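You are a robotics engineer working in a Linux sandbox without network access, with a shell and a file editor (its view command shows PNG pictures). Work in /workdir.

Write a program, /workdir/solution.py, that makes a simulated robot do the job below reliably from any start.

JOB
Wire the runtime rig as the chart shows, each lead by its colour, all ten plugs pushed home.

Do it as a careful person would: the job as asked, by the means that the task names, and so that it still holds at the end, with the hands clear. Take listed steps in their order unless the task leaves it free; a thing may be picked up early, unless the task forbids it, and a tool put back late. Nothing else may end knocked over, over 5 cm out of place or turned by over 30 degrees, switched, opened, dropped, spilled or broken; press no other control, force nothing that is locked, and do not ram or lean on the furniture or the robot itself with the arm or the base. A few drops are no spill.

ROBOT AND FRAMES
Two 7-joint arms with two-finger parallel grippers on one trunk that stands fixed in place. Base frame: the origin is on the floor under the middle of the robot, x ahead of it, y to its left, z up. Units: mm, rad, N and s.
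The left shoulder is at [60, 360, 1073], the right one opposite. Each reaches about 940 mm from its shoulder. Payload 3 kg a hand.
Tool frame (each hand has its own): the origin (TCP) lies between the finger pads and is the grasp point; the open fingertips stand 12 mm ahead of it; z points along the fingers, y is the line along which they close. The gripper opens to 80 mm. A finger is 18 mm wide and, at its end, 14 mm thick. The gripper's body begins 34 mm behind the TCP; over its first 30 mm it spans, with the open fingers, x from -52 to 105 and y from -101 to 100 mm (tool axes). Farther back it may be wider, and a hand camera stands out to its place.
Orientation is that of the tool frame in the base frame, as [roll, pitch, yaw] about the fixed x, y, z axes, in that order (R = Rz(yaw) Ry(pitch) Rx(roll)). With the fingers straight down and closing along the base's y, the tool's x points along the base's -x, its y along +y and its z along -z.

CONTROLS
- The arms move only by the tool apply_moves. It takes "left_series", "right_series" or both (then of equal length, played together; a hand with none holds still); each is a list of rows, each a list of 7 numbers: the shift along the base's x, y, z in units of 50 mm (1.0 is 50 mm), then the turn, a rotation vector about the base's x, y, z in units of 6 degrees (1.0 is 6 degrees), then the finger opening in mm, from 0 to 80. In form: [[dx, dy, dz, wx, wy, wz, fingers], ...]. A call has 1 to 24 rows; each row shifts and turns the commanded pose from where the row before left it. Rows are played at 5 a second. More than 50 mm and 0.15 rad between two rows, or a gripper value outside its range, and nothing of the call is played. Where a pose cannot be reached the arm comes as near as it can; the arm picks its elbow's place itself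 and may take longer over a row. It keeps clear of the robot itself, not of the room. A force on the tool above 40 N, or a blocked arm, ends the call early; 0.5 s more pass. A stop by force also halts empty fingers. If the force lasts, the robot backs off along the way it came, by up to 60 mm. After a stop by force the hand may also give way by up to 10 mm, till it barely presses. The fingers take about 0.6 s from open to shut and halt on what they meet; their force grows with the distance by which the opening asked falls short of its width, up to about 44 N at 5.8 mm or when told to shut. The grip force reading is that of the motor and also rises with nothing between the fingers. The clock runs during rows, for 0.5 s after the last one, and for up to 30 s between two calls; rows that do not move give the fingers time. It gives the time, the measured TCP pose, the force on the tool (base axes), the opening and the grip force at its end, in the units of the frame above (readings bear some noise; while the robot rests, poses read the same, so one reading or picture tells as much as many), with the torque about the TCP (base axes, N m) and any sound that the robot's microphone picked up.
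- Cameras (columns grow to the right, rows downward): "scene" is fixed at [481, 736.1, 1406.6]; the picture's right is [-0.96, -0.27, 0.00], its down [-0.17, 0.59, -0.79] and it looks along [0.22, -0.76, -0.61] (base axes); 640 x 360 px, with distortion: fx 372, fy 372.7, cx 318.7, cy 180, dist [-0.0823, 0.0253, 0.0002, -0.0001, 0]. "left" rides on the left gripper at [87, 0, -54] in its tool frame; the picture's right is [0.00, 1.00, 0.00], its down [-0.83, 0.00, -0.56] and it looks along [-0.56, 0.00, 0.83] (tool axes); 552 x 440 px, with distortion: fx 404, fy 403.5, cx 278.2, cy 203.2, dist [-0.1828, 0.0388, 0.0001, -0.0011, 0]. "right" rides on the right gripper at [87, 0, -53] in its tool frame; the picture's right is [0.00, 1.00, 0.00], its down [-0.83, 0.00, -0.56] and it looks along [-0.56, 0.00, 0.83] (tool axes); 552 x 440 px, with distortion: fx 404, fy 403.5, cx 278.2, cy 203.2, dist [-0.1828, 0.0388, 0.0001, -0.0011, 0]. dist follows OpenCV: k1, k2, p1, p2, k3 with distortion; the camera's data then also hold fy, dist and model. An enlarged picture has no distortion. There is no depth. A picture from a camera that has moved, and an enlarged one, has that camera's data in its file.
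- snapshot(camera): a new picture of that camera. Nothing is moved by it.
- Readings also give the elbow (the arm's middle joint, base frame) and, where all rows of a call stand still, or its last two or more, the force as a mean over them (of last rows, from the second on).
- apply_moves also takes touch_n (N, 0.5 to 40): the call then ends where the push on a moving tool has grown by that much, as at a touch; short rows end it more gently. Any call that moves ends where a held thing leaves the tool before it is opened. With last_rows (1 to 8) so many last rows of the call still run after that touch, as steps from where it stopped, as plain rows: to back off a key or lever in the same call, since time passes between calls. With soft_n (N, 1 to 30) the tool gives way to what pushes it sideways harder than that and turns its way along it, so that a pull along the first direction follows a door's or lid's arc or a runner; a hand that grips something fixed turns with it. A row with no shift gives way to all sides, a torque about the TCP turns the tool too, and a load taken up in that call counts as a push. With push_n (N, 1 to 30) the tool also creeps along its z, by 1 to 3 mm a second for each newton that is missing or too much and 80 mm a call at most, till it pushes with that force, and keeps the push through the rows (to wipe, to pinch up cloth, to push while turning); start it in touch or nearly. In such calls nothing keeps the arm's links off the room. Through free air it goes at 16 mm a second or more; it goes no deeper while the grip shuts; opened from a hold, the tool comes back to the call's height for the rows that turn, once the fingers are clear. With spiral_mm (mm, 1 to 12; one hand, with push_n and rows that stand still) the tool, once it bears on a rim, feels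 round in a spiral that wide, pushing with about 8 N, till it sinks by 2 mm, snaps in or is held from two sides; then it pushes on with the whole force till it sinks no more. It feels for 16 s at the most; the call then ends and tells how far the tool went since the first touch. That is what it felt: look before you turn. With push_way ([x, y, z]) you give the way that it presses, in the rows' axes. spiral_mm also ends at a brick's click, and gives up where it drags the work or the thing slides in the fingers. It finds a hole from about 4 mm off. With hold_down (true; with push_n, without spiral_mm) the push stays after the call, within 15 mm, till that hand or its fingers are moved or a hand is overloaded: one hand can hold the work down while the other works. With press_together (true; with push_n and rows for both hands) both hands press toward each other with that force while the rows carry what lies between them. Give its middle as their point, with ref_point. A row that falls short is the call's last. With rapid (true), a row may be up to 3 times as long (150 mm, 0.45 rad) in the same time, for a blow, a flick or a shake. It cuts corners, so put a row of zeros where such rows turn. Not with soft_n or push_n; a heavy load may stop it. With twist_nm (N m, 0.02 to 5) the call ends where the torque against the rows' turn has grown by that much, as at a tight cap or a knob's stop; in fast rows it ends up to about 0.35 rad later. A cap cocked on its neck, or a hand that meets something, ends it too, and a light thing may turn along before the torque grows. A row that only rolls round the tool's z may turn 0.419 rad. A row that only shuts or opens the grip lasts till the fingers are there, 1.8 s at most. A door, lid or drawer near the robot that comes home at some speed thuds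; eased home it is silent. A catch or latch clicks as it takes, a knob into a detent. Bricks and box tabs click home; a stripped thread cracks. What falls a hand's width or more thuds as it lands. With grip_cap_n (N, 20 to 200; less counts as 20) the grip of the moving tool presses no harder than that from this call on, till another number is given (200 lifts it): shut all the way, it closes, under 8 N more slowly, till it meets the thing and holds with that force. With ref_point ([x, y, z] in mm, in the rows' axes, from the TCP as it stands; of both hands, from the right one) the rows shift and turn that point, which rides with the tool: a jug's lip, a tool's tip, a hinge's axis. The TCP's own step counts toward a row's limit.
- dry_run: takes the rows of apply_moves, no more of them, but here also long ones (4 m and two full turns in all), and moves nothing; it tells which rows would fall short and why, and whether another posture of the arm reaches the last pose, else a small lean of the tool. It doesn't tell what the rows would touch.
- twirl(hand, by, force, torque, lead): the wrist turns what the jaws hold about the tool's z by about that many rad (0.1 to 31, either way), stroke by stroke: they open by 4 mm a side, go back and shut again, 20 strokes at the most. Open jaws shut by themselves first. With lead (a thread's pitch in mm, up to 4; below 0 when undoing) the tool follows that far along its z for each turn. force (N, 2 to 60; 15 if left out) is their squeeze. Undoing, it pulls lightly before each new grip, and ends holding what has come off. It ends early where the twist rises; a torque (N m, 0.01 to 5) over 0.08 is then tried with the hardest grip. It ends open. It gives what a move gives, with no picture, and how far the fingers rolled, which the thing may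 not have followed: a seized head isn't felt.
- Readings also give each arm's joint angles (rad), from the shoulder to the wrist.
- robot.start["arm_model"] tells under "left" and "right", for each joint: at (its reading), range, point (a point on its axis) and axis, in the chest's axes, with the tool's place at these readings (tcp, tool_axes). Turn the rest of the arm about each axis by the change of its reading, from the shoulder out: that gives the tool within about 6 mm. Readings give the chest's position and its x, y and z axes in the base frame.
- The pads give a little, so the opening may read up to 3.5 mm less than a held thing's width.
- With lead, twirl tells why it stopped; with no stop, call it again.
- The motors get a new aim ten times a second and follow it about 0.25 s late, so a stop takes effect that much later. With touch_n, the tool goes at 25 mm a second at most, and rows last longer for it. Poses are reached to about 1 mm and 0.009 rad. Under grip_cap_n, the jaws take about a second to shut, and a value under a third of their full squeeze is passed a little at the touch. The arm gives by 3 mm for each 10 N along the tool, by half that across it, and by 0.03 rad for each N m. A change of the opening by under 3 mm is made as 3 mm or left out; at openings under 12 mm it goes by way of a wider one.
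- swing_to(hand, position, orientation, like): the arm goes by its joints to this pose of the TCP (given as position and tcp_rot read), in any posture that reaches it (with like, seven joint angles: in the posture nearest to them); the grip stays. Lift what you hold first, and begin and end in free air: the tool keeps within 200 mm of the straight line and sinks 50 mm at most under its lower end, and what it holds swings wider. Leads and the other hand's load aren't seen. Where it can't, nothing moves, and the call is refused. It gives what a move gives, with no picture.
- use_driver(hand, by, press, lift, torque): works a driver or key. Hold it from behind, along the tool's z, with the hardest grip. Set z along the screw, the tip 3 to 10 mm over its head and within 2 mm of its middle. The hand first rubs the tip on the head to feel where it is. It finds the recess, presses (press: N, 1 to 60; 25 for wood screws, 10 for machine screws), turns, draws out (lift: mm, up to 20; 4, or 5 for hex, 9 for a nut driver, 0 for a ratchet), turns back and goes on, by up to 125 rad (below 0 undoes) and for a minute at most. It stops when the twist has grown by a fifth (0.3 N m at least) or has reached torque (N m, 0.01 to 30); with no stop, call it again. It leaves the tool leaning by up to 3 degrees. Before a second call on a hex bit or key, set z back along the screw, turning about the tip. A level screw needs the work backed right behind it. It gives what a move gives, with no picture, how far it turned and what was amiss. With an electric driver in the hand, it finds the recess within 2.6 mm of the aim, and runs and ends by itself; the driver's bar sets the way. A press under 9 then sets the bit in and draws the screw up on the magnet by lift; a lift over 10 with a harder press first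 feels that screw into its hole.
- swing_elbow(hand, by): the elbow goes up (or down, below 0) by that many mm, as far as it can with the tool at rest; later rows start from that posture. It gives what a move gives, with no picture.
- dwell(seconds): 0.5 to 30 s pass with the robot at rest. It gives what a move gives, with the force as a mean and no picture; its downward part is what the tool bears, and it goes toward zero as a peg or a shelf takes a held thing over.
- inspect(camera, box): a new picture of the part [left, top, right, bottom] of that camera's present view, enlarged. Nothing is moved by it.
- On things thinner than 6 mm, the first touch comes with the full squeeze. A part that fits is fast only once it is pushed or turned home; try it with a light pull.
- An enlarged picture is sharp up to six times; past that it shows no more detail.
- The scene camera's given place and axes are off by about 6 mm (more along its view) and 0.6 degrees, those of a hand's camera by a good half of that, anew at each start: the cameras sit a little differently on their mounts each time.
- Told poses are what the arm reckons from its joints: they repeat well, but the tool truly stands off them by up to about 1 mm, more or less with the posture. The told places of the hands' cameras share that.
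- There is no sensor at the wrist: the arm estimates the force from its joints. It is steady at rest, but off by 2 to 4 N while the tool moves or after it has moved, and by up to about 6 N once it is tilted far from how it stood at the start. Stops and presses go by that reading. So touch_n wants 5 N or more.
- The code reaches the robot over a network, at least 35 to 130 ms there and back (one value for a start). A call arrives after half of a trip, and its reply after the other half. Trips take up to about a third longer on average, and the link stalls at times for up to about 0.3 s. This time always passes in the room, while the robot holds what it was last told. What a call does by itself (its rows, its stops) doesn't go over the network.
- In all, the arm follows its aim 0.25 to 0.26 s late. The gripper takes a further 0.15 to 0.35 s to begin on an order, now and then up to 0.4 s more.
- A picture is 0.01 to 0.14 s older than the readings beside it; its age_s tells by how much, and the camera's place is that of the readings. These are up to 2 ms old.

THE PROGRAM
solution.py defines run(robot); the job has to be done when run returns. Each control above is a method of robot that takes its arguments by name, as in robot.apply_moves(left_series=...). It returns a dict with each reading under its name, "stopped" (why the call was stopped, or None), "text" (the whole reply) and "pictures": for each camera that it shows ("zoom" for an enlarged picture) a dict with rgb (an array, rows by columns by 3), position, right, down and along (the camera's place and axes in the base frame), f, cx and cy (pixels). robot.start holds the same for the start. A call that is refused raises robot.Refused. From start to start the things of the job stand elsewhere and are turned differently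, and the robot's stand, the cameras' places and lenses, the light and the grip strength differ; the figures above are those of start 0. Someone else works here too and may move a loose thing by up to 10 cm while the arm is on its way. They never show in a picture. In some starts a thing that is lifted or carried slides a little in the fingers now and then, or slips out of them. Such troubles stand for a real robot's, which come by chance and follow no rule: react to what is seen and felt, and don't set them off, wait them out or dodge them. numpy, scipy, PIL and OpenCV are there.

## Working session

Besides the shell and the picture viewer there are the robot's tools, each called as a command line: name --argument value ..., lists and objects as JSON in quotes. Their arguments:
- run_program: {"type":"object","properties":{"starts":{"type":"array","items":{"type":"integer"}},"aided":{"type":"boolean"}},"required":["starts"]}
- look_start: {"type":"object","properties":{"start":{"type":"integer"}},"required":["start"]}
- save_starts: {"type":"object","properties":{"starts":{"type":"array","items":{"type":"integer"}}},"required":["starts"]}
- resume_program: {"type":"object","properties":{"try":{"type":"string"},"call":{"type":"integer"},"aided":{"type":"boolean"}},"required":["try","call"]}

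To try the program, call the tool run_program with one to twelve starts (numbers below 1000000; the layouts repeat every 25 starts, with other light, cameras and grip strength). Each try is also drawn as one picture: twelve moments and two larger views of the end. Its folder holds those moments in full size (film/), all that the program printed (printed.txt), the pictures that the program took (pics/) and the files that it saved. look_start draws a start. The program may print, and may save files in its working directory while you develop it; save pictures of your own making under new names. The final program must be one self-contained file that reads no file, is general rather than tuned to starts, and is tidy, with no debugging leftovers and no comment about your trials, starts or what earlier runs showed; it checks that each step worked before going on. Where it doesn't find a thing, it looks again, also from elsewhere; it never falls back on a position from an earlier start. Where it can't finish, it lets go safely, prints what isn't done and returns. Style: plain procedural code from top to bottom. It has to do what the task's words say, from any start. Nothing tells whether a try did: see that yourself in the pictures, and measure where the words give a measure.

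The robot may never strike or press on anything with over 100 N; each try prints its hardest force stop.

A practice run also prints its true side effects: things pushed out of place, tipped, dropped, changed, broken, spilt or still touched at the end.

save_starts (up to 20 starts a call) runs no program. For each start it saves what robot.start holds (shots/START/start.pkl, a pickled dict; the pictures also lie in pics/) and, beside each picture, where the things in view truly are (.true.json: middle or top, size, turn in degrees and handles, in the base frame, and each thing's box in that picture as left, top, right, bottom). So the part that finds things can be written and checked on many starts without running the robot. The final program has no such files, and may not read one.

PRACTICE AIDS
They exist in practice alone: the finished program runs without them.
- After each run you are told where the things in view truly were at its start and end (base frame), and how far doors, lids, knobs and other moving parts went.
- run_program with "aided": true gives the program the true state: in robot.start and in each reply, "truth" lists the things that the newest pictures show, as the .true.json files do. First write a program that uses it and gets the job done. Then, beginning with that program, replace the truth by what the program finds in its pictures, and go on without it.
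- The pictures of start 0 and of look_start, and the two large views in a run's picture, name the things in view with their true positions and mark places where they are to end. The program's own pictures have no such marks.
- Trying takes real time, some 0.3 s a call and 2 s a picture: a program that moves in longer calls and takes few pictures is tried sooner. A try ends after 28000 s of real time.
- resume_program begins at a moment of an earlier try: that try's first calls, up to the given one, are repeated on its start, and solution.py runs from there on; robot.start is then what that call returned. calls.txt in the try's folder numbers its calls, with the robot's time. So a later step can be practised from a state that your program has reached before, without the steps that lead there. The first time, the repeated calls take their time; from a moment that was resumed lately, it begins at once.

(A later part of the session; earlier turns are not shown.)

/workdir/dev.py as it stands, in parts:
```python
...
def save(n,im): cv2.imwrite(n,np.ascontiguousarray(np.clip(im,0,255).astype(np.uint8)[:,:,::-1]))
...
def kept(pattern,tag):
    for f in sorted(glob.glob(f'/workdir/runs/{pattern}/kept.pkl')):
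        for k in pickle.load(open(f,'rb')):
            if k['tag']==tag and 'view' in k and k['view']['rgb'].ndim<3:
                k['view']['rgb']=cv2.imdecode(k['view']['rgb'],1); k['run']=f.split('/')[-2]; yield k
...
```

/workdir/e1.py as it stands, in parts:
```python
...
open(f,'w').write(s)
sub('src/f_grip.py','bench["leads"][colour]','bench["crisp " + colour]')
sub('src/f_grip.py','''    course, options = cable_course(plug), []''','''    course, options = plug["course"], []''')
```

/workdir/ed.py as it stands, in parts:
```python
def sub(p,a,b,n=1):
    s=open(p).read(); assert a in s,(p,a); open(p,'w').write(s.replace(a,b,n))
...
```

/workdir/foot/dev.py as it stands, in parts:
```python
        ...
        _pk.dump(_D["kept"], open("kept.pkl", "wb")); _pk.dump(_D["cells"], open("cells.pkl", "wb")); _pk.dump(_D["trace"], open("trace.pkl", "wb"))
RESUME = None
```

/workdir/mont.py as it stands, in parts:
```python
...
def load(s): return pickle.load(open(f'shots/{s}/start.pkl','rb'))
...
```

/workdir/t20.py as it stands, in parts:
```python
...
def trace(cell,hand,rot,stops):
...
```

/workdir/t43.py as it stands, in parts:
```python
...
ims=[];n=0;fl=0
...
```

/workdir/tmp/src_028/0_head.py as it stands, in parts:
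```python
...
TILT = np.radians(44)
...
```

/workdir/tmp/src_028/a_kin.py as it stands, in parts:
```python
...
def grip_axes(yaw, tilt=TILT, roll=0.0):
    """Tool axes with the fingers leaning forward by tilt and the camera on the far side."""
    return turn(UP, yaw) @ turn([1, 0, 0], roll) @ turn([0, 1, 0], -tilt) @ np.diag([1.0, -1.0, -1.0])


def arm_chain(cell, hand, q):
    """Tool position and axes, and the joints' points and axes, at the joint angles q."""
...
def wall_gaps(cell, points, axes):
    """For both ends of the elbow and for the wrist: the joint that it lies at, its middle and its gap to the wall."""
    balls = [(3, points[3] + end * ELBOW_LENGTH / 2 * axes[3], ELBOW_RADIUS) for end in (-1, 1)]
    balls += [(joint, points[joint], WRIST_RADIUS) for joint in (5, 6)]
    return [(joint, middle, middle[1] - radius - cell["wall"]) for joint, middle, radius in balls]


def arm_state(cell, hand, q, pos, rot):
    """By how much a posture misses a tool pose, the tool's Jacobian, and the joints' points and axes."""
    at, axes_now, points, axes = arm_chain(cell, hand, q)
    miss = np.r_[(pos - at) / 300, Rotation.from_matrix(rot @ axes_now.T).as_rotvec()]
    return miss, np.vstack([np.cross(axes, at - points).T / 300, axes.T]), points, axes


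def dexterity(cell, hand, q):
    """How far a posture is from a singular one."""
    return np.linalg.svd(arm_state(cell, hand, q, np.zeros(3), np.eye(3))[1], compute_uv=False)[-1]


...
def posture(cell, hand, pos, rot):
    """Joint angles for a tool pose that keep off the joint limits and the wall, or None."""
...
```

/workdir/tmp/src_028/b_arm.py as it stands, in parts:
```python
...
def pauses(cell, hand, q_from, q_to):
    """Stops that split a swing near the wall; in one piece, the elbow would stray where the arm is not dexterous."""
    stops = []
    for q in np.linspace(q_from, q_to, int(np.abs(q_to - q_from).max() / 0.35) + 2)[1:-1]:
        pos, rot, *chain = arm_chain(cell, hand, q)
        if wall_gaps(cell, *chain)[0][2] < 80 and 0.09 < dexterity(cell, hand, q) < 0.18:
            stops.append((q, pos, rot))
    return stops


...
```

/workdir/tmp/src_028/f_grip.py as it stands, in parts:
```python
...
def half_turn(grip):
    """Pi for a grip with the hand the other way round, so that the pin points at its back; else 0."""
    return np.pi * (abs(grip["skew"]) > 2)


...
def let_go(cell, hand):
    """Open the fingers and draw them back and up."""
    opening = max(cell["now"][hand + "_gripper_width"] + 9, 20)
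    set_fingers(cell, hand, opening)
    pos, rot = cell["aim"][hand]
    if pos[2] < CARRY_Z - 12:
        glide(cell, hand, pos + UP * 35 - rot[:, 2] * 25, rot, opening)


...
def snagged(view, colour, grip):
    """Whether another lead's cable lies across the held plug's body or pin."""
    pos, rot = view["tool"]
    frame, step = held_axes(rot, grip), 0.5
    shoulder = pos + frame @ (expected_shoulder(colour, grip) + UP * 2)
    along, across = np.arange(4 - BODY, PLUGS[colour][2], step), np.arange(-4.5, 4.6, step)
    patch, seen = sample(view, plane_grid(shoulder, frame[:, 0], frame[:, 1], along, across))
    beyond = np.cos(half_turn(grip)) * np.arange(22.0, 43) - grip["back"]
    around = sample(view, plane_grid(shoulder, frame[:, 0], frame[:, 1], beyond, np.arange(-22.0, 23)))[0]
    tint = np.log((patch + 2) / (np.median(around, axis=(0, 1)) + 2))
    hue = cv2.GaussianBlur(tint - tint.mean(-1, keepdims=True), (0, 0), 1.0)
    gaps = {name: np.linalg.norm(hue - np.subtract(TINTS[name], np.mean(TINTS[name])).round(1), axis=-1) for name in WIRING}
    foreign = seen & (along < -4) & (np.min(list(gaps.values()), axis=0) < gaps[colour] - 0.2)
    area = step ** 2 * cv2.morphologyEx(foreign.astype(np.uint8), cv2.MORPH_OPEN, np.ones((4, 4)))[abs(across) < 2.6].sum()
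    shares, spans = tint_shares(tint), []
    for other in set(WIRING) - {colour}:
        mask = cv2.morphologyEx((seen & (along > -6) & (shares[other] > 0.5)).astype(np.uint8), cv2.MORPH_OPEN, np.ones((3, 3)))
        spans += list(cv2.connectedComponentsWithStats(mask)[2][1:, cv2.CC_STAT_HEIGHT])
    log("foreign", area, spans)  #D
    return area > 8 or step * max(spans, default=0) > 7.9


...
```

View /workdir/tmp/a.png

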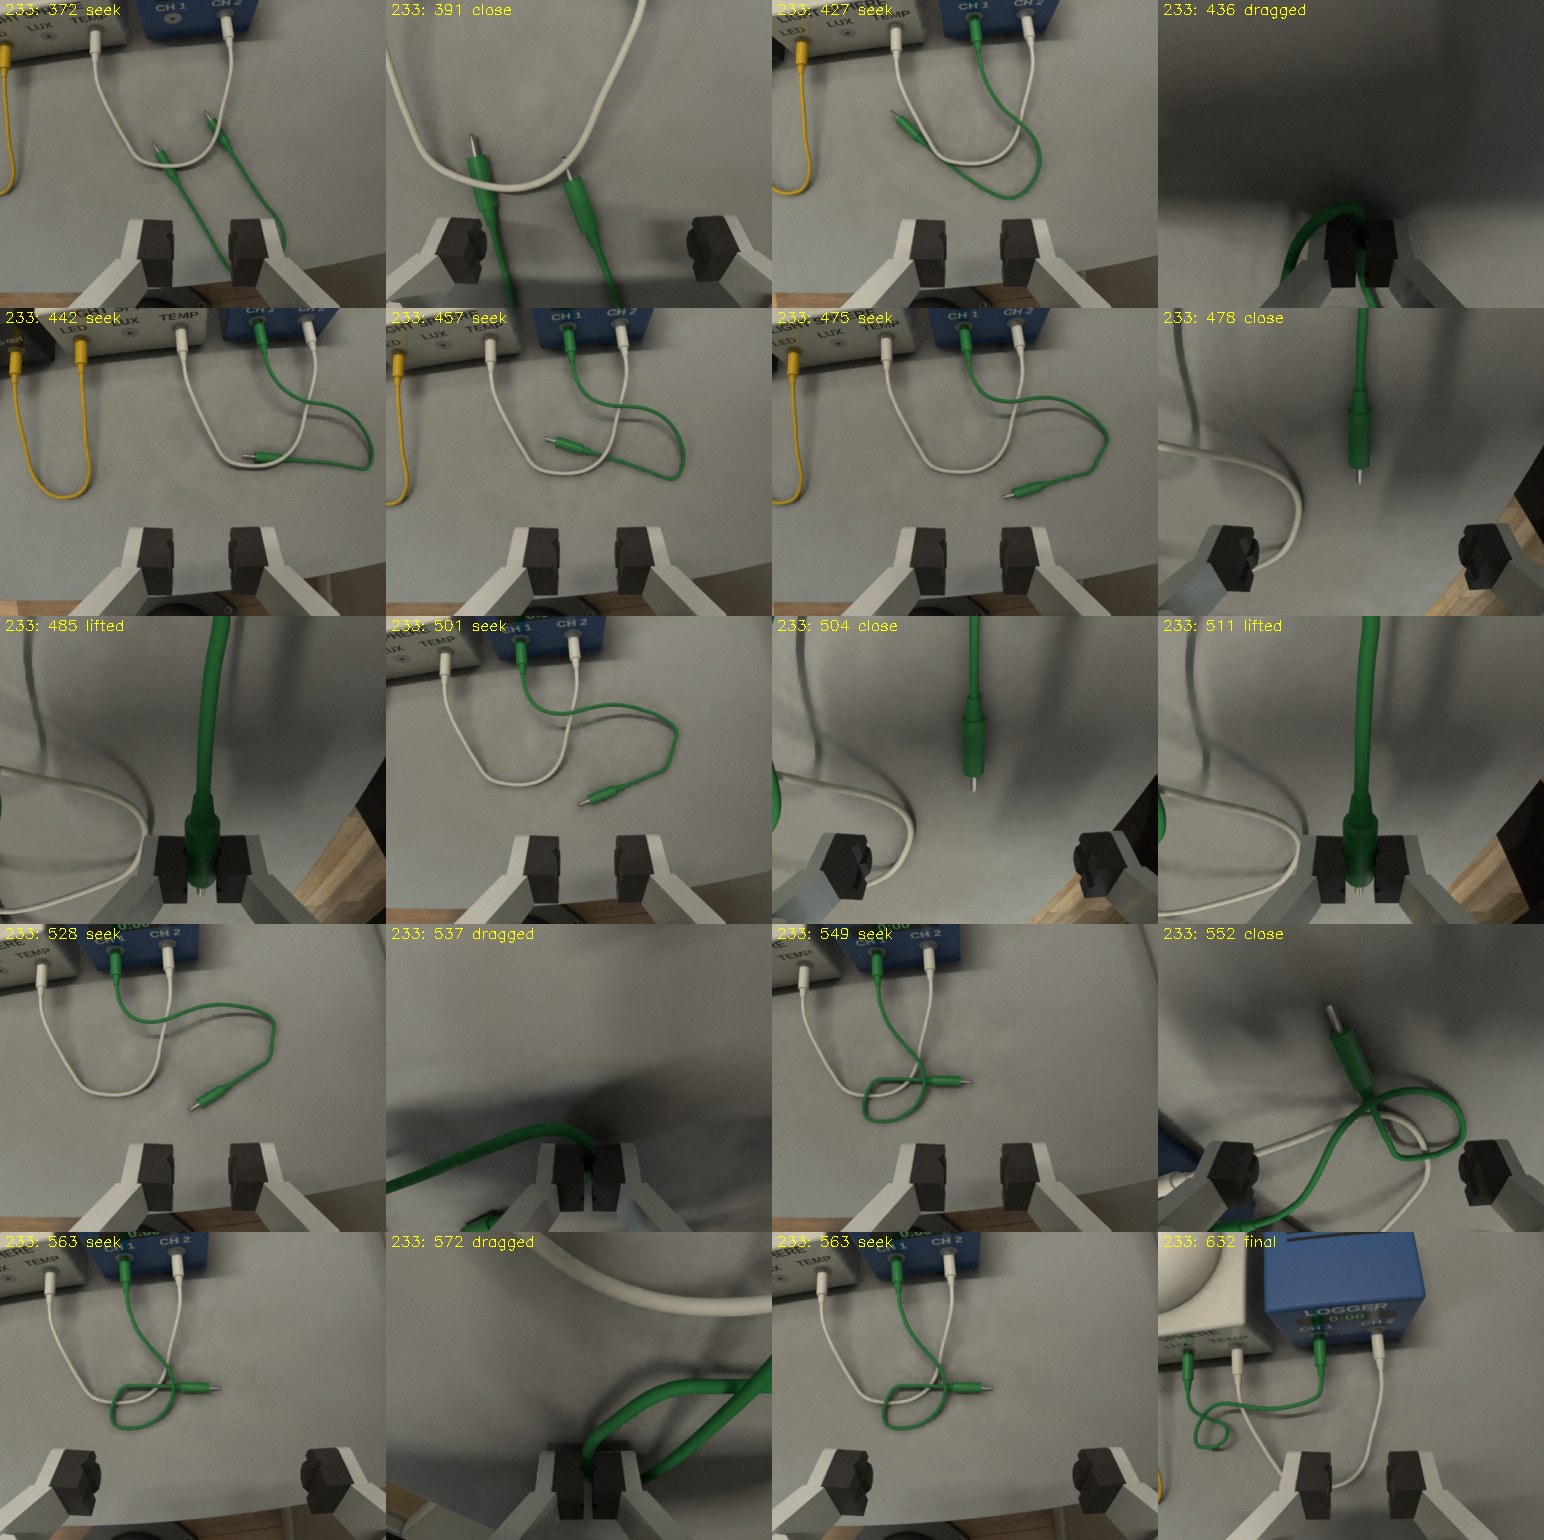

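```bash
cd /workdir; cat > t52.py <<'EOF'
import sys; from dev import *
run,call=sys.argv[1],int(sys.argv[2])
T={t['call']:t for t in pickle.load(open(f'runs/{run}/trace.pkl','rb'))}
C=pickle.load(open(f'runs/{run}/cells.pkl','rb')); cell=C[max(c for c in C if c<=call)]
print('wall',cell['wall'])
for c in range(call-4,call+3):
    t=T[c]; q=np.array(t['right_joint angles']); pos,rot,*ch=arm_chain(cell,'right',q)
    print(c,t['name'],np.array(t['right_position']),q,'elbow',np.array(t['right_elbow']),'gaps',np.array([g for _,_,g in wall_gaps(cell,*ch)]),'dex',round(dexterity(cell,'right',q),3),t['right_force'])
    print('     wrist',ch[0][5],ch[0][6])
q0=np.array(T[call-1]['right_joint angles'])
goal=np.array(eval(sys.argv[3])); rot=grip_axes(0,TILT)
q1=posture(cell,'right',goal,rot); print('goal',q1)
for q in np.linspace(q0,q1,12):
    pos,r,*ch=arm_chain(cell,'right',q); print(pos,q,np.array([g for _,_,g in wall_gaps(cell,*ch)]),round(dexterity(cell,'right',q),3),'wrist',ch[0][5])
print(len(pauses(cell,'right',q0,q1)))
EOF
python3 t52.py 028_start228 381 "[615.3,-221.8,815]"
```

```text
wall -617.8406514521458
377 apply_moves [ 521.7 -167.6  756.1] [-0.57  1.05  0.6   1.93 -2.43 -0.4  -2.32] elbow [ 345.  -487.  1169.9] gaps [ 27.59 129.27 171.2  297.35] dex 0.274 [0.6, -0.4, -1.2]
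     wrist [ 555.75 -361.64  863.64] [ 510.61 -235.5   828.07]
378 apply_moves [ 521.  -167.3  815. ] [-0.57  0.89  0.62  2.   -2.4  -0.46 -2.25] elbow [ 328.1 -473.9 1220.9] gaps [ 37.73 143.92 174.24 297.67] dex 0.268 [-0.8, -0.1, -3.1]
     wrist [ 559.19 -358.6   925.54] [ 509.27 -235.17  886.96]Traceback (most recent call last):
  File "/workdir/t52.py", line 7, in <module>
    t=T[c]; q=np.array(t['right_joint angles']); pos,rot,*ch=arm_chain(cell,'right',q)
                       ~^^^^^^^^^^^^^^^^^^^^^^
KeyError: 'right_joint angles'
```

```bash
cd /workdir; sed -i "s/^for c in range(call-4,call+3):/T={c:t for c,t in T.items() if 'right_joint angles' in t}\nfor c in [c for c in range(call-4,call+3) if c in T]:/; s/q0=np.array(T\[call-1\]/q0=np.array(T[max(c for c in T if c<call)]/" t52.py; python3 t52.py 028_start228 381 "[615.3,-221.8,815]"
```

```text
wall -617.8406514521458
377 apply_moves [ 521.7 -167.6  756.1] [-0.57  1.05  0.6   1.93 -2.43 -0.4  -2.32] elbow [ 345.  -487.  1169.9] gaps [ 27.59 129.27 171.2  297.35] dex 0.274 [0.6, -0.4, -1.2]
     wrist [ 555.75 -361.64  863.64] [ 510.61 -235.5   828.07]
378 apply_moves [ 521.  -167.3  815. ] [-0.57  0.89  0.62  2.   -2.4  -0.46 -2.25] elbow [ 328.1 -473.9 1220.9] gaps [ 37.73 143.92 174.24 297.67] dex 0.268 [-0.8, -0.1, -3.1]
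     wrist [ 559.19 -358.6   925.54] [ 509.27 -235.17  886.96]
381 swing_to [ 547.4 -160.5  796.9] [-0.84  1.05  0.9   2.12 -2.51 -0.   -1.99] elbow [ 308.9 -538.9 1186. ] gaps [-16.63  68.24 185.91 313.54] dex 0.276 [-1.0, -0.7, -4.2]
     wrist [ 525.42 -346.93  920.8 ] [ 510.65 -219.3   868.75]
382 swing_to [ 520.8 -167.6  814.9] [-0.56  0.88  0.6   2.   -2.38 -0.46 -2.27] elbow [ 327.9 -473.  1222.2] gaps [ 38.85 145.59 172.65 296.71] dex 0.263 [-1.5, -1.5, -3.0]
     wrist [ 558.46 -360.19  924.8 ] [ 509.78 -236.13  886.62]
383 apply_moves [ 520.7 -167.1  773.2] [-0.56  1.    0.59  1.96 -2.39 -0.41 -2.33] elbow [ 340. -483. 1187.] gaps [ 30.07 133.6  170.02 296.54] dex 0.265 [-0.2, -1.8, -3.2]
     wrist [ 554.12 -362.82  880.59] [ 509.85 -236.3   845.23]
goal [-0.53  0.62  0.72  2.22 -2.4   0.52 -0.89]
[ 520.17 -166.46  815.12] [-0.57  0.89  0.62  2.   -2.4  -0.46 -2.25] [ 37.73 143.92 174.24 297.67] 0.268 wrist [ 559.19 -358.6   925.54]
[ 528.29 -166.81  808.99] [-0.56  0.86  0.63  2.02 -2.4  -0.37 -2.12] [ 41.06 147.77 180.78 302.66] 0.246 wrist [ 556.2  -352.06  933.63]
[ 536.73 -168.35  803.79] [-0.56  0.84  0.63  2.04 -2.4  -0.28 -2.  ] [ 44.48 151.68 187.29 306.8 ] 0.226 wrist [ 552.91 -345.55  941.52]
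[ 545.43 -171.01  799.65] [-0.56  0.81  0.64  2.06 -2.4  -0.19 -1.88] [ 47.99 155.65 193.76 310.11] 0.211 wrist [ 549.34 -339.08  949.2 ]
[ 554.32 -174.72  796.67] [-0.55  0.79  0.65  2.08 -2.4  -0.11 -1.75] [ 51.57 159.68 200.17 312.61] 0.202 wrist [ 545.49 -332.67  956.67]
[ 563.34 -179.38  794.94] [-0.55  0.76  0.66  2.1  -2.4  -0.02 -1.63] [ 55.23 163.76 206.52 314.34] 0.2 wrist [ 541.37 -326.32  963.92]
[ 572.4  -184.91  794.56] [-0.55  0.74  0.67  2.12 -2.4   0.07 -1.51] [ 58.96 167.89 212.79 315.33] 0.207 wrist [ 536.98 -320.05  970.94]
[ 581.43 -191.21  795.6 ] [-0.54  0.72  0.68  2.14 -2.4   0.16 -1.38] [ 62.77 172.07 218.98 315.64] 0.221 wrist [ 532.34 -313.86  977.73]
[ 590.33 -198.15  798.13] [-0.54  0.69  0.69  2.16 -2.4   0.25 -1.26] [ 66.65 176.28 225.08 315.31] 0.241 wrist [ 527.44 -307.77  984.28]
[ 599.01 -205.64  802.18] [-0.53  0.67  0.7   2.18 -2.4   0.34 -1.14] [ 70.59 180.54 231.07 314.4 ] 0.265 wrist [ 522.31 -301.77  990.59]
[ 607.37 -213.56  807.8 ] [-0.53  0.64  0.71  2.2  -2.4   0.43 -1.01] [ 74.59 184.82 236.95 312.96] 0.291 wrist [ 516.94 -295.89  996.66]
[ 615.3 -221.8  815. ] [-0.53  0.62  0.72  2.22 -2.4   0.52 -0.89] [ 78.65 189.14 242.7  311.06] 0.319 wrist [ 511.35 -290.14 1002.47]
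0
```

```bash
cd /workdir; cat > t53.py <<'EOF'
# all right-arm swings: least dexterity, wall gap there, joint travel
import sys; from dev import *
R=[]
for f in sorted(glob.glob('runs/02[0-9]*/trace.pkl')):
    run=f.split('/')[1]
    T=[t for t in pickle.load(open(f,'rb')) if 'right_joint angles' in t]
    C=pickle.load(open(f'runs/{run}/cells.pkl','rb'))
    if not C: continue
    cell=C[min(C)]
    for a,b in zip(T,T[1:]):
        q0,q1=np.array(a['right_joint angles']),np.array(b['right_joint angles'])
        if b['name']!='swing_to' or np.abs(q1-q0).max()<0.05: continue
        S=[]
        for q in np.linspace(q0,q1,9):
            pos,r,*ch=arm_chain(cell,'right',q); S.append((dexterity(cell,'right',q),wall_gaps(cell,*ch)[0][2]))
        S=np.array(S); i=S[:,0].argmin()
        R.append((run,b['call'],S[i,0],S[i,1],S[:,1].min(),np.abs(q1-q0).max(),bool(b['stopped']),q0,q1))
pickle.dump(R,open('tmp/swings.pkl','wb'))
print(len(R))
for r in R:
    if r[6]: print(r[0],r[1],np.round(r[2:6],2),r[7],r[8])
A=np.array([r[2:7] for r in R if r[0][:3] in('024','027','028')])
print(len(A))
for lo,hi in((0,.09),(.09,.12),(.12,.15),(.15,.18),(.18,.21),(.21,.24),(.24,.27),(.27,1)):
    m=(A[:,0]>=lo)&(A[:,0]<hi)&(A[:,3]>.5)
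    print(lo,hi,[int((m&(A[:,1]>=a)&(A[:,1]<b)).sum()) for a,b in((-99,20),(20,40),(40,60),(60,80),(80,120),(120,999))])
EOF
python3 t53.py; grep -l "blocked" runs/0*/log.txt
```

```text
3750
020_start10 367 [  0.12  14.98 -19.04   0.33] [-0.14  0.77  0.37  1.97 -1.99 -0.4  -2.27] [-0.43  0.87  0.7   2.03 -2.13 -0.08 -2.11]
020_start10 385 [  0.14  15.43 -19.4    0.37] [-0.14  0.79  0.36  1.92 -2.07 -0.4  -2.17] [-0.44  0.87  0.71  2.01 -2.19 -0.03 -1.96]
021_start33 327 [  0.15  -3.06 -23.88   0.34] [-0.16  0.77  0.41  1.98 -2.13 -0.42 -2.22] [-0.45  0.87  0.72  2.05 -2.21 -0.08 -2.07]
021_start35 375 [  0.12   6.   -25.86   0.35] [-0.15  0.77  0.38  1.96 -2.03 -0.39 -2.22] [-0.47  0.89  0.73  2.05 -2.08 -0.04 -2.18]
021_start35 395 [  0.13   5.98 -25.19   0.38] [-0.14  0.79  0.36  1.91 -2.08 -0.41 -2.16] [-0.47  0.89  0.72  2.02 -2.14 -0.02 -2.06]
023_start3 891 [ 0.4  96.04 96.04  0.11] [-0.45  0.39  0.52  2.43 -1.7   0.83 -0.57] [-0.48  0.41  0.55  2.41 -1.81  0.8  -0.61]
023_start3 1066 [  0.18 152.7   93.04   2.06] [-0.2  -0.27  0.18  2.85  0.08  0.15 -3.14] [-0.5   0.35  0.47  2.42 -1.11  0.53 -1.07]
023_start3 1073 [  0.18 155.58  73.7    1.1 ] [-0.26 -0.39  0.27  2.94 -0.12  0.19 -2.71] [-0.63  0.37  0.55  2.44 -0.53  0.41 -1.61]
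023_start3 1090 [  0.19 157.1   99.87   2.26] [-0.19 -0.27  0.17  2.85  0.08  0.14 -3.13] [-0.46  0.36  0.5   2.4  -1.29  0.68 -0.87]
023_start3 1097 [  0.19 159.76 105.86   2.48] [-0.19 -0.27  0.17  2.85  0.07  0.14 -3.13] [-0.42  0.42  0.55  2.38 -1.46  0.93 -0.64]
024_start203 383 [  0.22   3.61 -22.86   0.4 ] [-0.57  0.86  0.59  2.05 -2.29 -0.44 -2.34] [-0.84  1.04  0.88  2.15 -2.36 -0.04 -2.22]
028_start228 381 [  0.26  16.72 -16.63   0.46] [-0.57  0.89  0.62  2.   -2.4  -0.46 -2.25] [-0.84  1.05  0.9   2.12 -2.51 -0.   -1.99]
2149
0 0.09 [0, 3, 7, 3, 10, 9]
0.09 0.12 [0, 0, 3, 4, 3, 57]
0.12 0.15 [0, 4, 11, 31, 38, 138]
0.15 0.18 [1, 2, 47, 70, 66, 82]
0.18 0.21 [1, 5, 51, 116, 32, 66]
0.21 0.24 [0, 3, 24, 44, 55, 74]
0.24 0.27 [0, 6, 4, 31, 24, 53]
0.27 1 [0, 0, 6, 66, 100, 99]
runs/018_start19/log.txt
runs/018_start21/log.txt
runs/019_start19/log.txt
runs/020_start10/log.txt
runs/021_start33/log.txt
runs/021_start35/log.txt
runs/022_start33/log.txt
runs/023_start0/log.txt
runs/023_start3/log.txt
runs/024_start203/log.txt
runs/028_start228/log.txt
```

```bash
cd /workdir; cat > t54.py <<'EOF'
import sys; from dev import *
C=pickle.load(open('runs/028_start228/cells.pkl','rb')); cell=C[min(C)]
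q0=np.array([-0.57,0.89,0.62,2.,-2.4,-0.46,-2.25]); q1=np.array([-0.53,0.62,0.72,2.22,-2.4,0.52,-0.89])
print(cell['arms']['right']['range'].T)
q=q0.copy()
for i,qq in enumerate(np.linspace(q0,q1,25)):
    pos,rot,*_=arm_chain(cell,'right',qq)
    for _ in range(2):
        m,J=arm_state(cell,'right',q,pos,rot)[:2]; q=q+np.linalg.pinv(J)@m
    if i%2==0: print(pos,q,round(wall_gaps(cell,*arm_chain(cell,'right',q)[2:])[0][2]),round(dexterity(cell,'right',q),2))
R=pickle.load(open('tmp/swings.pkl','rb'))
print('swings from q6<-0.2')
for r in R:
    if r[7][5]<-0.2 and r[0][:3]>='022': print(r[0],r[1],np.round(r[2:6],2),r[6],r[7],r[8])
print('to q6<-0.2')
for r in R:
    if r[8][5]<-0.2 and r[0][:3]>='022' and r[7][5]>-0.2: print(r[0],r[1],np.round(r[2:6],2),r[6],r[7],r[8])
EOF
python3 t54.py
```

```text
[[-2.86 -1.73 -2.86  0.1  -2.86 -0.58 -3.65]
 [ 2.86  1.73  2.86  3.04  2.86  3.12  2.08]]
[ 518.76 -165.09  814.57] [-0.57  0.89  0.62  2.   -2.4  -0.46 -2.25] 37 0.27
[ 526.5  -165.44  808.98] [-0.55  0.86  0.61  2.03 -2.35 -0.39 -2.18] 42 0.24
[ 534.51 -166.8   804.19] [-0.55  0.83  0.6   2.06 -2.3  -0.3  -2.13] 45 0.2
[ 542.75 -169.14  800.27] [-0.56  0.81  0.62  2.09 -2.24 -0.21 -2.08] 45 0.18
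[ 551.17 -172.39  797.33] [-0.6   0.81  0.66  2.12 -2.2  -0.11 -2.03] 40 0.16
[ 559.72 -176.48  795.43] [-0.65  0.82  0.73  2.15 -2.19  0.01 -1.96] 30 0.17
[ 568.33 -181.35  794.66] [-0.71  0.84  0.8   2.17 -2.21  0.13 -1.87] 22 0.2
[ 576.94 -186.9   795.07] [-0.75  0.85  0.85  2.19 -2.24  0.24 -1.76] 15 0.23
[ 585.47 -193.07  796.71] [-0.78  0.86  0.9   2.21 -2.27  0.35 -1.65] 10 0.27
[ 593.86 -199.77  799.65] [-0.81  0.87  0.94  2.22 -2.3   0.45 -1.53] 7 0.3
[ 602.03 -206.91  803.89] [-0.83  0.87  0.97  2.24 -2.33  0.54 -1.41] 4 0.33
[ 609.89 -214.39  809.48] [-0.85  0.88  1.    2.26 -2.36  0.64 -1.29] 3 0.36
[ 617.37 -222.14  816.41] [-0.86  0.88  1.03  2.27 -2.39  0.73 -1.17] 1 0.39
swings from q6<-0.2
023_start0 933 [ 0.09 60.49 54.7   0.29] False [-0.01  0.86  0.22  1.62 -2.11 -0.3  -1.68] [ 0.01  0.8   0.26  1.72 -1.94 -0.   -1.49]
023_start3 659 [ 0.16 39.7  25.92  0.29] False [-0.64  0.72  0.5   2.19 -2.26 -0.44 -2.39] [-0.6   0.68  0.53  2.21 -2.23 -0.25 -2.1 ]
023_start3 660 [ 0.16 42.71 39.7   0.4 ] False [-0.6   0.68  0.53  2.21 -2.23 -0.25 -2.1 ] [-0.6   0.65  0.6   2.22 -2.32 -0.04 -1.7 ]
024_start200 373 [ 0.1  44.38 28.15  0.28] False [-0.14  0.98  0.33  1.52 -2.13 -0.46 -1.95] [-0.09  0.91  0.33  1.61 -2.07 -0.18 -1.68]
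024_start203 373 [ 0.11 68.11 32.74  0.33] False [-0.47  0.7   0.59  2.14 -1.97 -0.31 -2.31] [-0.56  0.87  0.59  2.04 -2.3  -0.44 -2.33]
024_start203 383 [  0.22   3.61 -22.86   0.4 ] True [-0.57  0.86  0.59  2.05 -2.29 -0.44 -2.34] [-0.84  1.04  0.88  2.15 -2.36 -0.04 -2.22]
024_start203 389 [ 0.15 58.97 22.34  0.23] False [-0.61  0.86  0.58  2.06 -2.29 -0.45 -2.38] [-0.52  0.67  0.58  2.19 -2.13 -0.3  -2.14]
024_start203 390 [  0.08 115.2   58.97   1.18] False [-0.52  0.67  0.58  2.19 -2.13 -0.3  -2.14] [-0.19 -0.12  0.61  2.6  -1.74  0.3  -0.96]
024_start203 405 [ 0.19 54.55 50.73  0.36] False [-0.51  0.77  0.56  2.08 -2.3  -0.37 -2.2 ] [-0.53  0.74  0.62  2.1  -2.36 -0.16 -1.84]
024_start205 371 [ 0.1  54.91 47.3   0.24] False [-0.08  0.85  0.32  1.7  -2.18 -0.35 -1.82] [-0.07  0.79  0.33  1.78 -2.07 -0.11 -1.62]
024_start206 359 [ 0.15 24.74 23.94  0.15] False [-0.39  0.85  0.46  1.77 -2.25 -0.22 -1.73] [-0.41  0.85  0.49  1.76 -2.37 -0.18 -1.58]
024_start207 415 [ 0.08 50.47 32.31  0.59] False [-0.11  0.83  0.26  1.75 -2.08 -0.44 -2.01] [-0.02  0.83  0.37  1.72 -1.83  0.15 -1.59]
024_start208 335 [ 0.08 39.14 33.13  0.22] False [-0.15  0.77  0.38  1.98 -2.1  -0.43 -2.24] [-0.13  0.72  0.39  2.04 -1.95 -0.21 -2.06]
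024_start208 336 [ 0.08 39.14 39.14  0.49] False [-0.13  0.72  0.39  2.04 -1.95 -0.21 -2.06] [-0.07  0.67  0.38  2.03 -2.08 -0.02 -1.58]
024_start210 381 [ 0.09 40.93 31.56  0.25] False [-0.17  0.78  0.4   1.96 -2.05 -0.38 -2.22] [-0.14  0.73  0.4   2.01 -1.99 -0.18 -1.97]
027_start212 282 [ 0.17 67.03 63.85  0.31] False [-0.42  0.96  0.52  1.7  -2.37 -0.47 -2.  ] [-0.43  0.87  0.56  1.83 -2.33 -0.15 -1.7 ]
027_start213 354 [ 0.11 53.85 44.18  0.31] False [-0.3   0.79  0.38  1.9  -2.12 -0.39 -2.12] [-0.29  0.76  0.43  1.93 -2.08 -0.13 -1.8 ]
027_start215 326 [ 0.17 79.31 72.43  0.31] False [-0.61  0.93  0.6   1.86 -2.25 -0.34 -2.14] [-0.6   0.9   0.63  1.87 -2.27 -0.1  -1.82]
027_start217 382 [ 0.16 73.05 69.73  0.29] False [-0.62  0.92  0.59  1.88 -2.16 -0.32 -2.21] [-0.63  0.88  0.63  1.93 -2.22 -0.13 -1.93]
027_start217 442 [ 0.14 57.83 34.53  0.27] False [-0.85  0.7   0.49  1.98 -2.46 -0.25 -1.64] [-0.74  0.69  0.5   2.01 -2.19 -0.04 -1.6 ]
027_start217 478 [ 0.18 82.81 63.41  1.11] False [-0.65  0.91  0.59  1.89 -2.31 -0.41 -2.17] [-0.54  0.74  0.73  2.07 -2.32  0.51 -1.06]
027_start218 220 [  0.09 172.92 169.18   0.88] False [-0.23  0.96  0.5   1.7  -1.99 -0.25 -2.11] [-0.18  0.89  0.64  1.76 -2.02  0.58 -1.23]
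027_start218 310 [ 0.15 80.42 74.6   0.26] False [-0.57  0.95  0.53  1.73 -2.23 -0.35 -2.04] [-0.57  0.91  0.58  1.78 -2.24 -0.11 -1.77]
027_start219 348 [ 0.14 59.51 50.22  0.38] False [-0.28  0.81  0.46  1.89 -2.22 -0.36 -2.02] [-0.27  0.73  0.48  1.97 -2.23 -0.11 -1.64]
027_start220 435 [ 0.13 53.12 48.77  0.32] False [-0.48  0.93  0.54  1.8  -2.05 -0.3  -2.2 ] [-0.47  0.87  0.56  1.87 -2.14 -0.12 -1.88]
027_start222 331 [ 0.15 71.43 65.35  0.32] False [-0.42  0.95  0.52  1.73 -2.23 -0.39 -2.06] [-0.42  0.89  0.55  1.78 -2.24 -0.12 -1.74]
028_start224 410 [ 0.18 53.86 53.86  0.23] False [-0.16  0.76  0.31  1.81 -2.4  -0.39 -1.71] [-0.25  0.78  0.37  1.87 -2.23 -0.37 -1.94]
028_start224 411 [ 0.14 36.25 36.25  0.24] False [-0.25  0.78  0.37  1.87 -2.23 -0.37 -1.94] [-0.33  0.79  0.41  1.94 -2.05 -0.35 -2.17]
028_start224 420 [ 0.1  52.31 39.39  0.31] False [-0.31  0.78  0.39  1.94 -2.05 -0.36 -2.17] [-0.27  0.76  0.45  1.94 -2.   -0.08 -1.85]
028_start226 450 [ 0.14 67.77 67.58  0.26] False [-0.63  0.94  0.59  1.83 -2.09 -0.27 -2.19] [-0.66  0.9   0.65  1.91 -2.16 -0.07 -1.93]
028_start228 371 [ 0.15 75.43 40.27  0.32] False [-0.46  0.72  0.61  2.08 -2.11 -0.33 -2.19] [-0.55  0.9   0.6   1.97 -2.42 -0.48 -2.23]
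028_start228 381 [  0.26  16.72 -16.63   0.46] True [-0.57  0.89  0.62  2.   -2.4  -0.46 -2.25] [-0.84  1.05  0.9   2.12 -2.51 -0.   -1.99]
028_start228 387 [ 0.15 78.6  29.54  0.3 ] False [-0.59  0.88  0.59  2.01 -2.39 -0.47 -2.3 ] [-0.47  0.63  0.57  2.17 -2.19 -0.28 -1.99]
028_start228 388 [  0.08 127.91  78.6    1.03] False [-0.47  0.63  0.57  2.17 -2.19 -0.28 -1.99] [-0.19 -0.11  0.6   2.6  -1.74  0.3  -0.96]
028_start228 403 [ 0.15 64.14 58.5   0.2 ] False [-0.5   0.79  0.57  2.05 -2.37 -0.38 -2.13] [-0.49  0.73  0.57  2.1  -2.21 -0.18 -1.98]
028_start230 368 [ 0.1  52.54 49.69  0.26] False [-0.08  0.85  0.32  1.7  -2.2  -0.35 -1.81] [-0.09  0.8   0.36  1.79 -2.06 -0.1  -1.64]
028_start231 347 [ 0.11 41.73 40.77  0.25] False [-0.33  0.74  0.41  1.82 -2.05 -0.32 -1.95] [-0.29  0.87  0.36  1.7  -2.29 -0.44 -1.89]
028_start231 357 [ 0.11 50.38 41.29  0.27] False [-0.29  0.85  0.35  1.72 -2.28 -0.45 -1.9 ] [-0.28  0.83  0.4   1.77 -2.11 -0.17 -1.76]
028_start232 353 [ 0.1  58.41 53.26  0.28] False [-0.06  1.02  0.31  1.38 -2.23 -0.42 -1.73] [-0.05  0.94  0.33  1.54 -2.09 -0.14 -1.58]
028_start232 434 [ 0.08 52.09 35.41  0.6 ] False [-0.11  0.84  0.26  1.73 -2.13 -0.45 -1.97] [-0.04  0.84  0.39  1.72 -1.83  0.15 -1.59]
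028_start233 340 [ 0.1  46.07 35.75  0.2 ] False [-0.15  0.79  0.41  1.93 -2.2  -0.42 -2.14] [-0.11  0.73  0.39  1.99 -2.04 -0.22 -1.97]
028_start233 341 [ 0.1  47.26 46.07  0.41] False [-0.11  0.73  0.39  1.99 -2.04 -0.22 -1.97] [-0.09  0.69  0.41  2.01 -2.1  -0.01 -1.56]
028_start235 364 [ 0.11 46.16 35.4   0.32] False [-0.16  0.78  0.4   1.95 -2.08 -0.39 -2.18] [-0.13  0.73  0.4   1.98 -2.08 -0.19 -1.86]
to q6<-0.2
023_start0 924 [ 0.01 36.15 21.63  1.13] False [-0.18  0.83  0.4   1.94 -1.1  -0.18 -2.8 ] [-0.03  0.87  0.24  1.62 -2.12 -0.28 -1.67]
023_start3 648 [  0.03 125.56  37.45   1.95] False [ 0.01 -0.33  0.58  2.8  -0.28  0.3  -2.19] [-0.58  0.74  0.52  2.16 -2.23 -0.41 -2.37]
024_start200 363 [ 0.03 44.19 27.07  0.86] False [-0.11  0.47  0.5   2.   -1.29  0.1  -1.94] [-0.15  1.    0.34  1.51 -2.14 -0.45 -1.95]
024_start203 372 [  0.03 114.31  68.11   1.47] False [ 0.   -0.17  0.6   2.64 -0.5   0.36 -1.99] [-0.47  0.7   0.59  2.14 -1.97 -0.31 -2.31]
024_start203 384 [  0.22   3.64 -22.86   0.4 ] False [-0.84  1.04  0.88  2.15 -2.36 -0.04 -2.22] [-0.57  0.86  0.59  2.05 -2.27 -0.43 -2.35]
024_start203 395 [  0.03 122.55  50.46   1.97] False [-0.06 -0.27  0.57  2.75 -0.34  0.29 -2.21] [-0.51  0.79  0.56  2.07 -2.31 -0.37 -2.2 ]
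024_start205 361 [ 0.05 62.82 46.31  0.92] False [-0.06  0.35  0.5   2.14 -1.28  0.12 -1.85] [-0.09  0.86  0.33  1.7  -2.2  -0.34 -1.82]
024_start206 356 [ 0.1  55.44 23.9   0.27] False [-0.31  0.73  0.5   1.84 -1.98 -0.05 -1.72] [-0.39  0.85  0.46  1.77 -2.25 -0.22 -1.74]
024_start207 405 [ 0.01 38.33 30.17  0.9 ] False [-0.15  0.34  0.41  2.19 -1.19  0.02 -2.11] [-0.12  0.84  0.27  1.75 -2.09 -0.43 -2.02]
024_start208 325 [ 0.01 32.18 30.71  0.97] False [-0.2   0.22  0.34  2.19 -1.15  0.03 -2.44] [-0.16  0.78  0.39  1.98 -2.11 -0.43 -2.25]
024_start210 371 [ 0.02 34.38 32.77  0.93] False [-0.2   0.23  0.35  2.17 -1.13  0.05 -2.42] [-0.16  0.79  0.39  1.94 -2.06 -0.39 -2.21]
027_start212 272 [  0.03 116.39  62.3    1.83] False [-0.11 -0.09  0.57  2.57 -0.56  0.34 -2.07] [-0.42  0.97  0.53  1.69 -2.39 -0.46 -2.  ]
027_start213 344 [ 0.05 74.97 39.35  1.34] False [-0.01  0.14  0.7   2.29 -0.78  0.56 -1.73] [-0.33  0.81  0.4   1.9  -2.12 -0.38 -2.12]
027_start215 316 [  0.06 133.55  70.53   1.62] False [-0.23  0.04  0.63  2.43 -0.64  0.37 -2.08] [-0.62  0.94  0.61  1.85 -2.26 -0.33 -2.14]
027_start217 372 [  0.04 121.04  69.14   1.65] False [-0.06 -0.12  0.46  2.62 -0.51  0.3  -2.17] [-0.62  0.94  0.6   1.88 -2.16 -0.32 -2.21]
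027_start217 432 [ 0.1  60.24 32.29  0.41] False [-0.77  0.59  0.44  2.1  -2.07 -0.19 -1.92] [-0.85  0.72  0.5   1.98 -2.48 -0.24 -1.63]
027_start217 468 [  0.02 127.19  61.13   2.34] False [-0.22 -0.23  0.23  2.81  0.02  0.15 -3.04] [-0.66  0.93  0.6   1.89 -2.32 -0.4  -2.17]
027_start218 211 [  0.07 145.67 108.83   0.76] False [-0.53  1.09  0.86  1.9  -1.45  0.14 -2.88] [-0.23  0.98  0.51  1.69 -1.99 -0.25 -2.12]
027_start218 300 [  0.04 131.07  72.2    1.78] False [-0.21 -0.05  0.44  2.56 -0.45  0.26 -2.39] [-0.58  0.96  0.55  1.73 -2.24 -0.34 -2.03]
027_start219 338 [ 0.05 82.49 49.68  1.7 ] False [-0.   -0.14  0.63  2.61 -0.53  0.39 -1.94] [-0.28  0.82  0.46  1.88 -2.23 -0.35 -2.02]
027_start220 425 [ 0.04 87.95 45.35  1.5 ] False [-0.09 -0.09  0.54  2.58 -0.56  0.33 -2.08] [-0.5   0.95  0.56  1.8  -2.05 -0.28 -2.21]
027_start222 321 [  0.06 108.26  62.51   1.57] False [-0.2   0.06  0.62  2.41 -0.68  0.39 -2.03] [-0.44  0.96  0.53  1.73 -2.24 -0.37 -2.06]
028_start224 407 [ 0.04 97.11 73.58  1.89] False [-0.09 -0.12  0.5   2.61 -0.51  0.3  -2.16] [-0.16  0.76  0.31  1.81 -2.4  -0.39 -1.71]
028_start226 440 [  0.04 116.33  67.1    1.72] False [-0.13 -0.18  0.43  2.71 -0.38  0.24 -2.38] [-0.63  0.96  0.59  1.82 -2.09 -0.27 -2.19]
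028_start228 370 [  0.03 120.53  75.43   1.6 ] False [-0.01 -0.16  0.61  2.63 -0.51  0.37 -1.98] [-0.46  0.72  0.61  2.08 -2.11 -0.33 -2.19]
028_start228 382 [  0.26  17.41 -16.63   0.46] False [-0.84  1.05  0.9   2.12 -2.51 -0.   -1.99] [-0.56  0.88  0.6   2.   -2.38 -0.46 -2.27]
028_start228 393 [  0.04 127.83  56.81   2.02] False [-0.06 -0.27  0.57  2.75 -0.35  0.29 -2.2 ] [-0.5   0.8   0.58  2.04 -2.38 -0.37 -2.13]
028_start230 358 [ 0.06 61.13 49.67  0.92] False [-0.11  0.37  0.56  2.13 -1.29  0.14 -1.86] [-0.09  0.87  0.33  1.68 -2.21 -0.34 -1.8 ]
028_start231 346 [ 0.02 49.3  41.73  0.96] False [-0.36  0.32  0.45  2.2  -1.09  0.02 -2.29] [-0.33  0.74  0.41  1.82 -2.05 -0.32 -1.95]
028_start232 344 [ 0.13 34.65 34.65  0.24] False [-0.17  0.99  0.46  1.52 -2.22 -0.18 -1.68] [-0.07  1.04  0.33  1.37 -2.24 -0.41 -1.72]
028_start232 424 [ 0.02 40.65 32.82  0.9 ] False [-0.16  0.34  0.42  2.18 -1.23  0.02 -2.07] [-0.13  0.85  0.28  1.73 -2.13 -0.43 -1.97]
028_start233 330 [ 0.05 56.49 34.66  1.48] False [-0.05  0.06  0.83  2.38 -0.73  0.56 -1.68] [-0.16  0.81  0.42  1.92 -2.2  -0.42 -2.15]
028_start235 354 [ 0.03 58.81 34.31  1.48] False [ 0.03 -0.07  0.64  2.52 -0.61  0.45 -1.83] [-0.16  0.8   0.4   1.93 -2.09 -0.39 -2.18]
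```

```bash
cd /workdir; cat > t55.py <<'EOF'
import sys; from dev import *
import dev
out=[]; ims=[]
def lg(*a):
    if a[0]=='foreign': out.append(a[1:])
dev.log=lg
n=0
for k in kept('02[0-8]*','lifted'):
    g=k['grip']; n+=1
    s=snagged(k['view'],k['colour'],g)
    if half_turn(g) or s:
        print(k['run'],k['call'],k['colour'],'tilt',round(g['tilt'],2),'back',g['back'],'half',bool(half_turn(g)),s,out[-1][0],[int(x) for x in out[-1][1]])
        im=cv2.resize(k['view']['rgb'][120:,116:436],(240,240)); cv2.putText(im,f"{k['run'].replace('_start',':')} {k['call']} {'S' if s else ''}",(3,14),0,.5,(255,255,0),1); ims.append(im)
print(n)
while len(ims)%7: ims.append(ims[0]*0)
save('/workdir/tmp/a.png',np.vstack([np.hstack(ims[i:i+7]) for i in range(0,len(ims),7)]))
EOF
python3 t55.py
```

```text
020_start21 338 green tilt 0.56 back 26 half False True 21.25 [4]
020_start4 345 green tilt 0.77 back 26 half False True 32.25 [4]
020_start6 397 green tilt 0.56 back 20 half False True 0.0 [19]
020_start6 434 green tilt 0.77 back 20 half False True 0.0 [16]
020_start8 348 green tilt 0.56 back 23 half False True 31.0 [3]
020_start8 370 green tilt 0.56 back 20 half False True 64.0 [2]
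020_start8 391 green tilt 0.77 back 23 half False True 80.5 [9]
023_start0 1835 red tilt 0.0 back 15 half False True 11.25 [6]
024_start201 566 green tilt 0.0 back 36 half True True 123.75 [4, 7, 6]
024_start203 563 green tilt 0.0 back 15 half True True 0.0 [19]
024_start206 531 green tilt 0.0 back 15 half True False 0.0 [2, 2]
027_start217 419 green tilt 0.56 back 23 half False True 0.0 [19]
028_start226 346 yellow tilt 0.0 back 36 half True True 0.0 [19]
028_start233 485 green tilt 0.0 back 15 half True True 0.0 [19]
028_start233 511 green tilt 0.0 back 15 half True True 0.0 [18]
743
```

View /workdir/tmp/a.png

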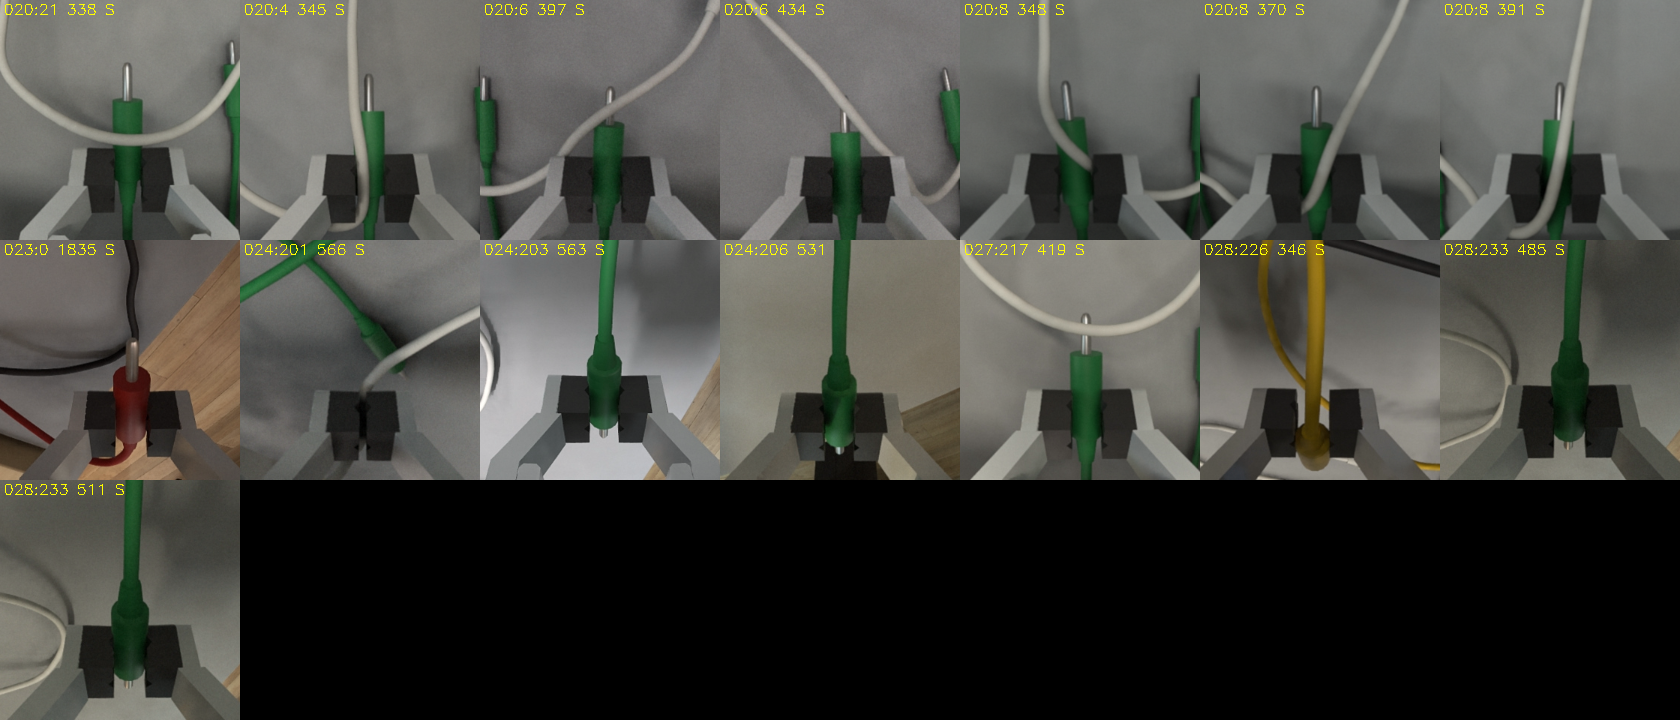

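```bash
cd /workdir; python3 - <<'EOF'
from ed import *
sub('src/f_grip.py','''    """Whether another lead's cable lies across the held plug's body or pin."""''',
'''    """Whether another lead's cable lies across the held plug's body or, where that points away from the hand, its pin."""''')
sub('src/f_grip.py','''    return area > 8 or step * max(spans, default=0) > 7.9''','''    return area > 8 or (not half_turn(grip) and step * max(spans, default=0) > 7.9)''')
sub('src/f_grip.py','''    opening = max(cell["now"][hand + "_gripper_width"] + 9, 20)''','''    opening = float(np.clip(cell["now"][hand + "_gripper_width"] + 9, 20, 80))''')
sub('src/b_arm.py','''0.09 < dexterity(cell, hand, q) < 0.18''','''0.09 < dexterity(cell, hand, q) < 0.25''')
EOF
./build.sh foot/dev.py; sed -i 's/^RESUME = None/RESUME = ("028_start228", 364)/' solution.py; grep -n checkpoint runs/028_start228/log.txt | tail -8
```

```text
1777 solution.py
240:[316] -- checkpoint
264:[349] -- checkpoint
272:[364] -- checkpoint
283:[386] -- checkpoint
306:[422] -- checkpoint
307:[426] -- checkpoint
331:[459] -- checkpoint
355:[493] -- checkpoint
```

resume_program --try "028_start228" --call 364 --aided false

```text
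start 228: the program ran to its end; ended at 629 s after 148 calls; force stops 0; side effects: none; picture: runs/029_start228/film.png
truly, at the start (base frame, mm): black lead middle [475.0, 88.0, 743.0]; black plug middle [578.0, 105.0, 746.0], turned -99.0 degrees; black plug middle [567.0, 40.0, 746.0], turned -99.0 degrees; red lead middle [484.0, 208.0, 743.0]; red plug middle [588.0, 210.0, 746.0], turned -107.0 degrees; red plug middle [568.0, 147.0, 746.0], turned -107.0 degrees; yellow lead middle [456.0, -81.0, 744.0]; yellow plug middle [538.0, -22.0, 746.0], turned -71.0 degrees; yellow plug middle [555.0, -78.0, 747.0], turned -72.0 degrees; green lead middle [456.0, -277.0, 743.0]; green plug middle [558.0, -286.0, 746.0], turned -114.0 degrees; green plug middle [532.0, -346.0, 746.0], turned -113.0 degrees; white lead middle [474.0, -138.0, 744.0]; white plug middle [573.0, -159.0, 746.0], turned -120.0 degrees; white plug middle [545.0, -211.0, 746.0], turned -119.0 degrees; runtime logger middle [713.0, -333.0, 795.0], turned -90.0 degrees
truly, at the end (base frame, mm): black lead middle [593.0, 114.0, 768.0]; black plug middle [678.0, 211.0, 782.0], turned -90.0 degrees; black plug middle [679.0, 18.0, 782.0], turned -91.0 degrees; red lead middle [583.0, 114.0, 764.0]; red plug middle [678.0, 155.0, 782.0], turned -90.0 degrees; red plug middle [679.0, 72.0, 782.0], turned -90.0 degrees; yellow lead middle [581.0, -75.0, 764.0]; yellow plug middle [673.0, -36.0, 782.0], turned -90.0 degrees; yellow plug middle [675.0, -112.0, 782.0], turned -90.0 degrees; green lead middle [590.0, -250.0, 766.0]; green plug middle [678.0, -166.0, 782.0], turned -89.0 degrees; green plug middle [677.0, -304.0, 782.0], turned -90.0 degrees; white lead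 middle [591.0, -279.0, 761.0]; white plug middle [678.0, -220.0, 782.0], turned -90.0 degrees; white plug middle [677.0, -359.0, 782.0], turned -91.0 degrees; fume fan rotor middle [800.0, 484.0, 862.0], turned to 0.0 degrees (shut 0.0, open 360.0)
truly, parts that move: fume fan rotor turns from 0 (shut) to 360 (open) degrees: 0 at the start, 0 to 0 on the way, 0 at the end
```

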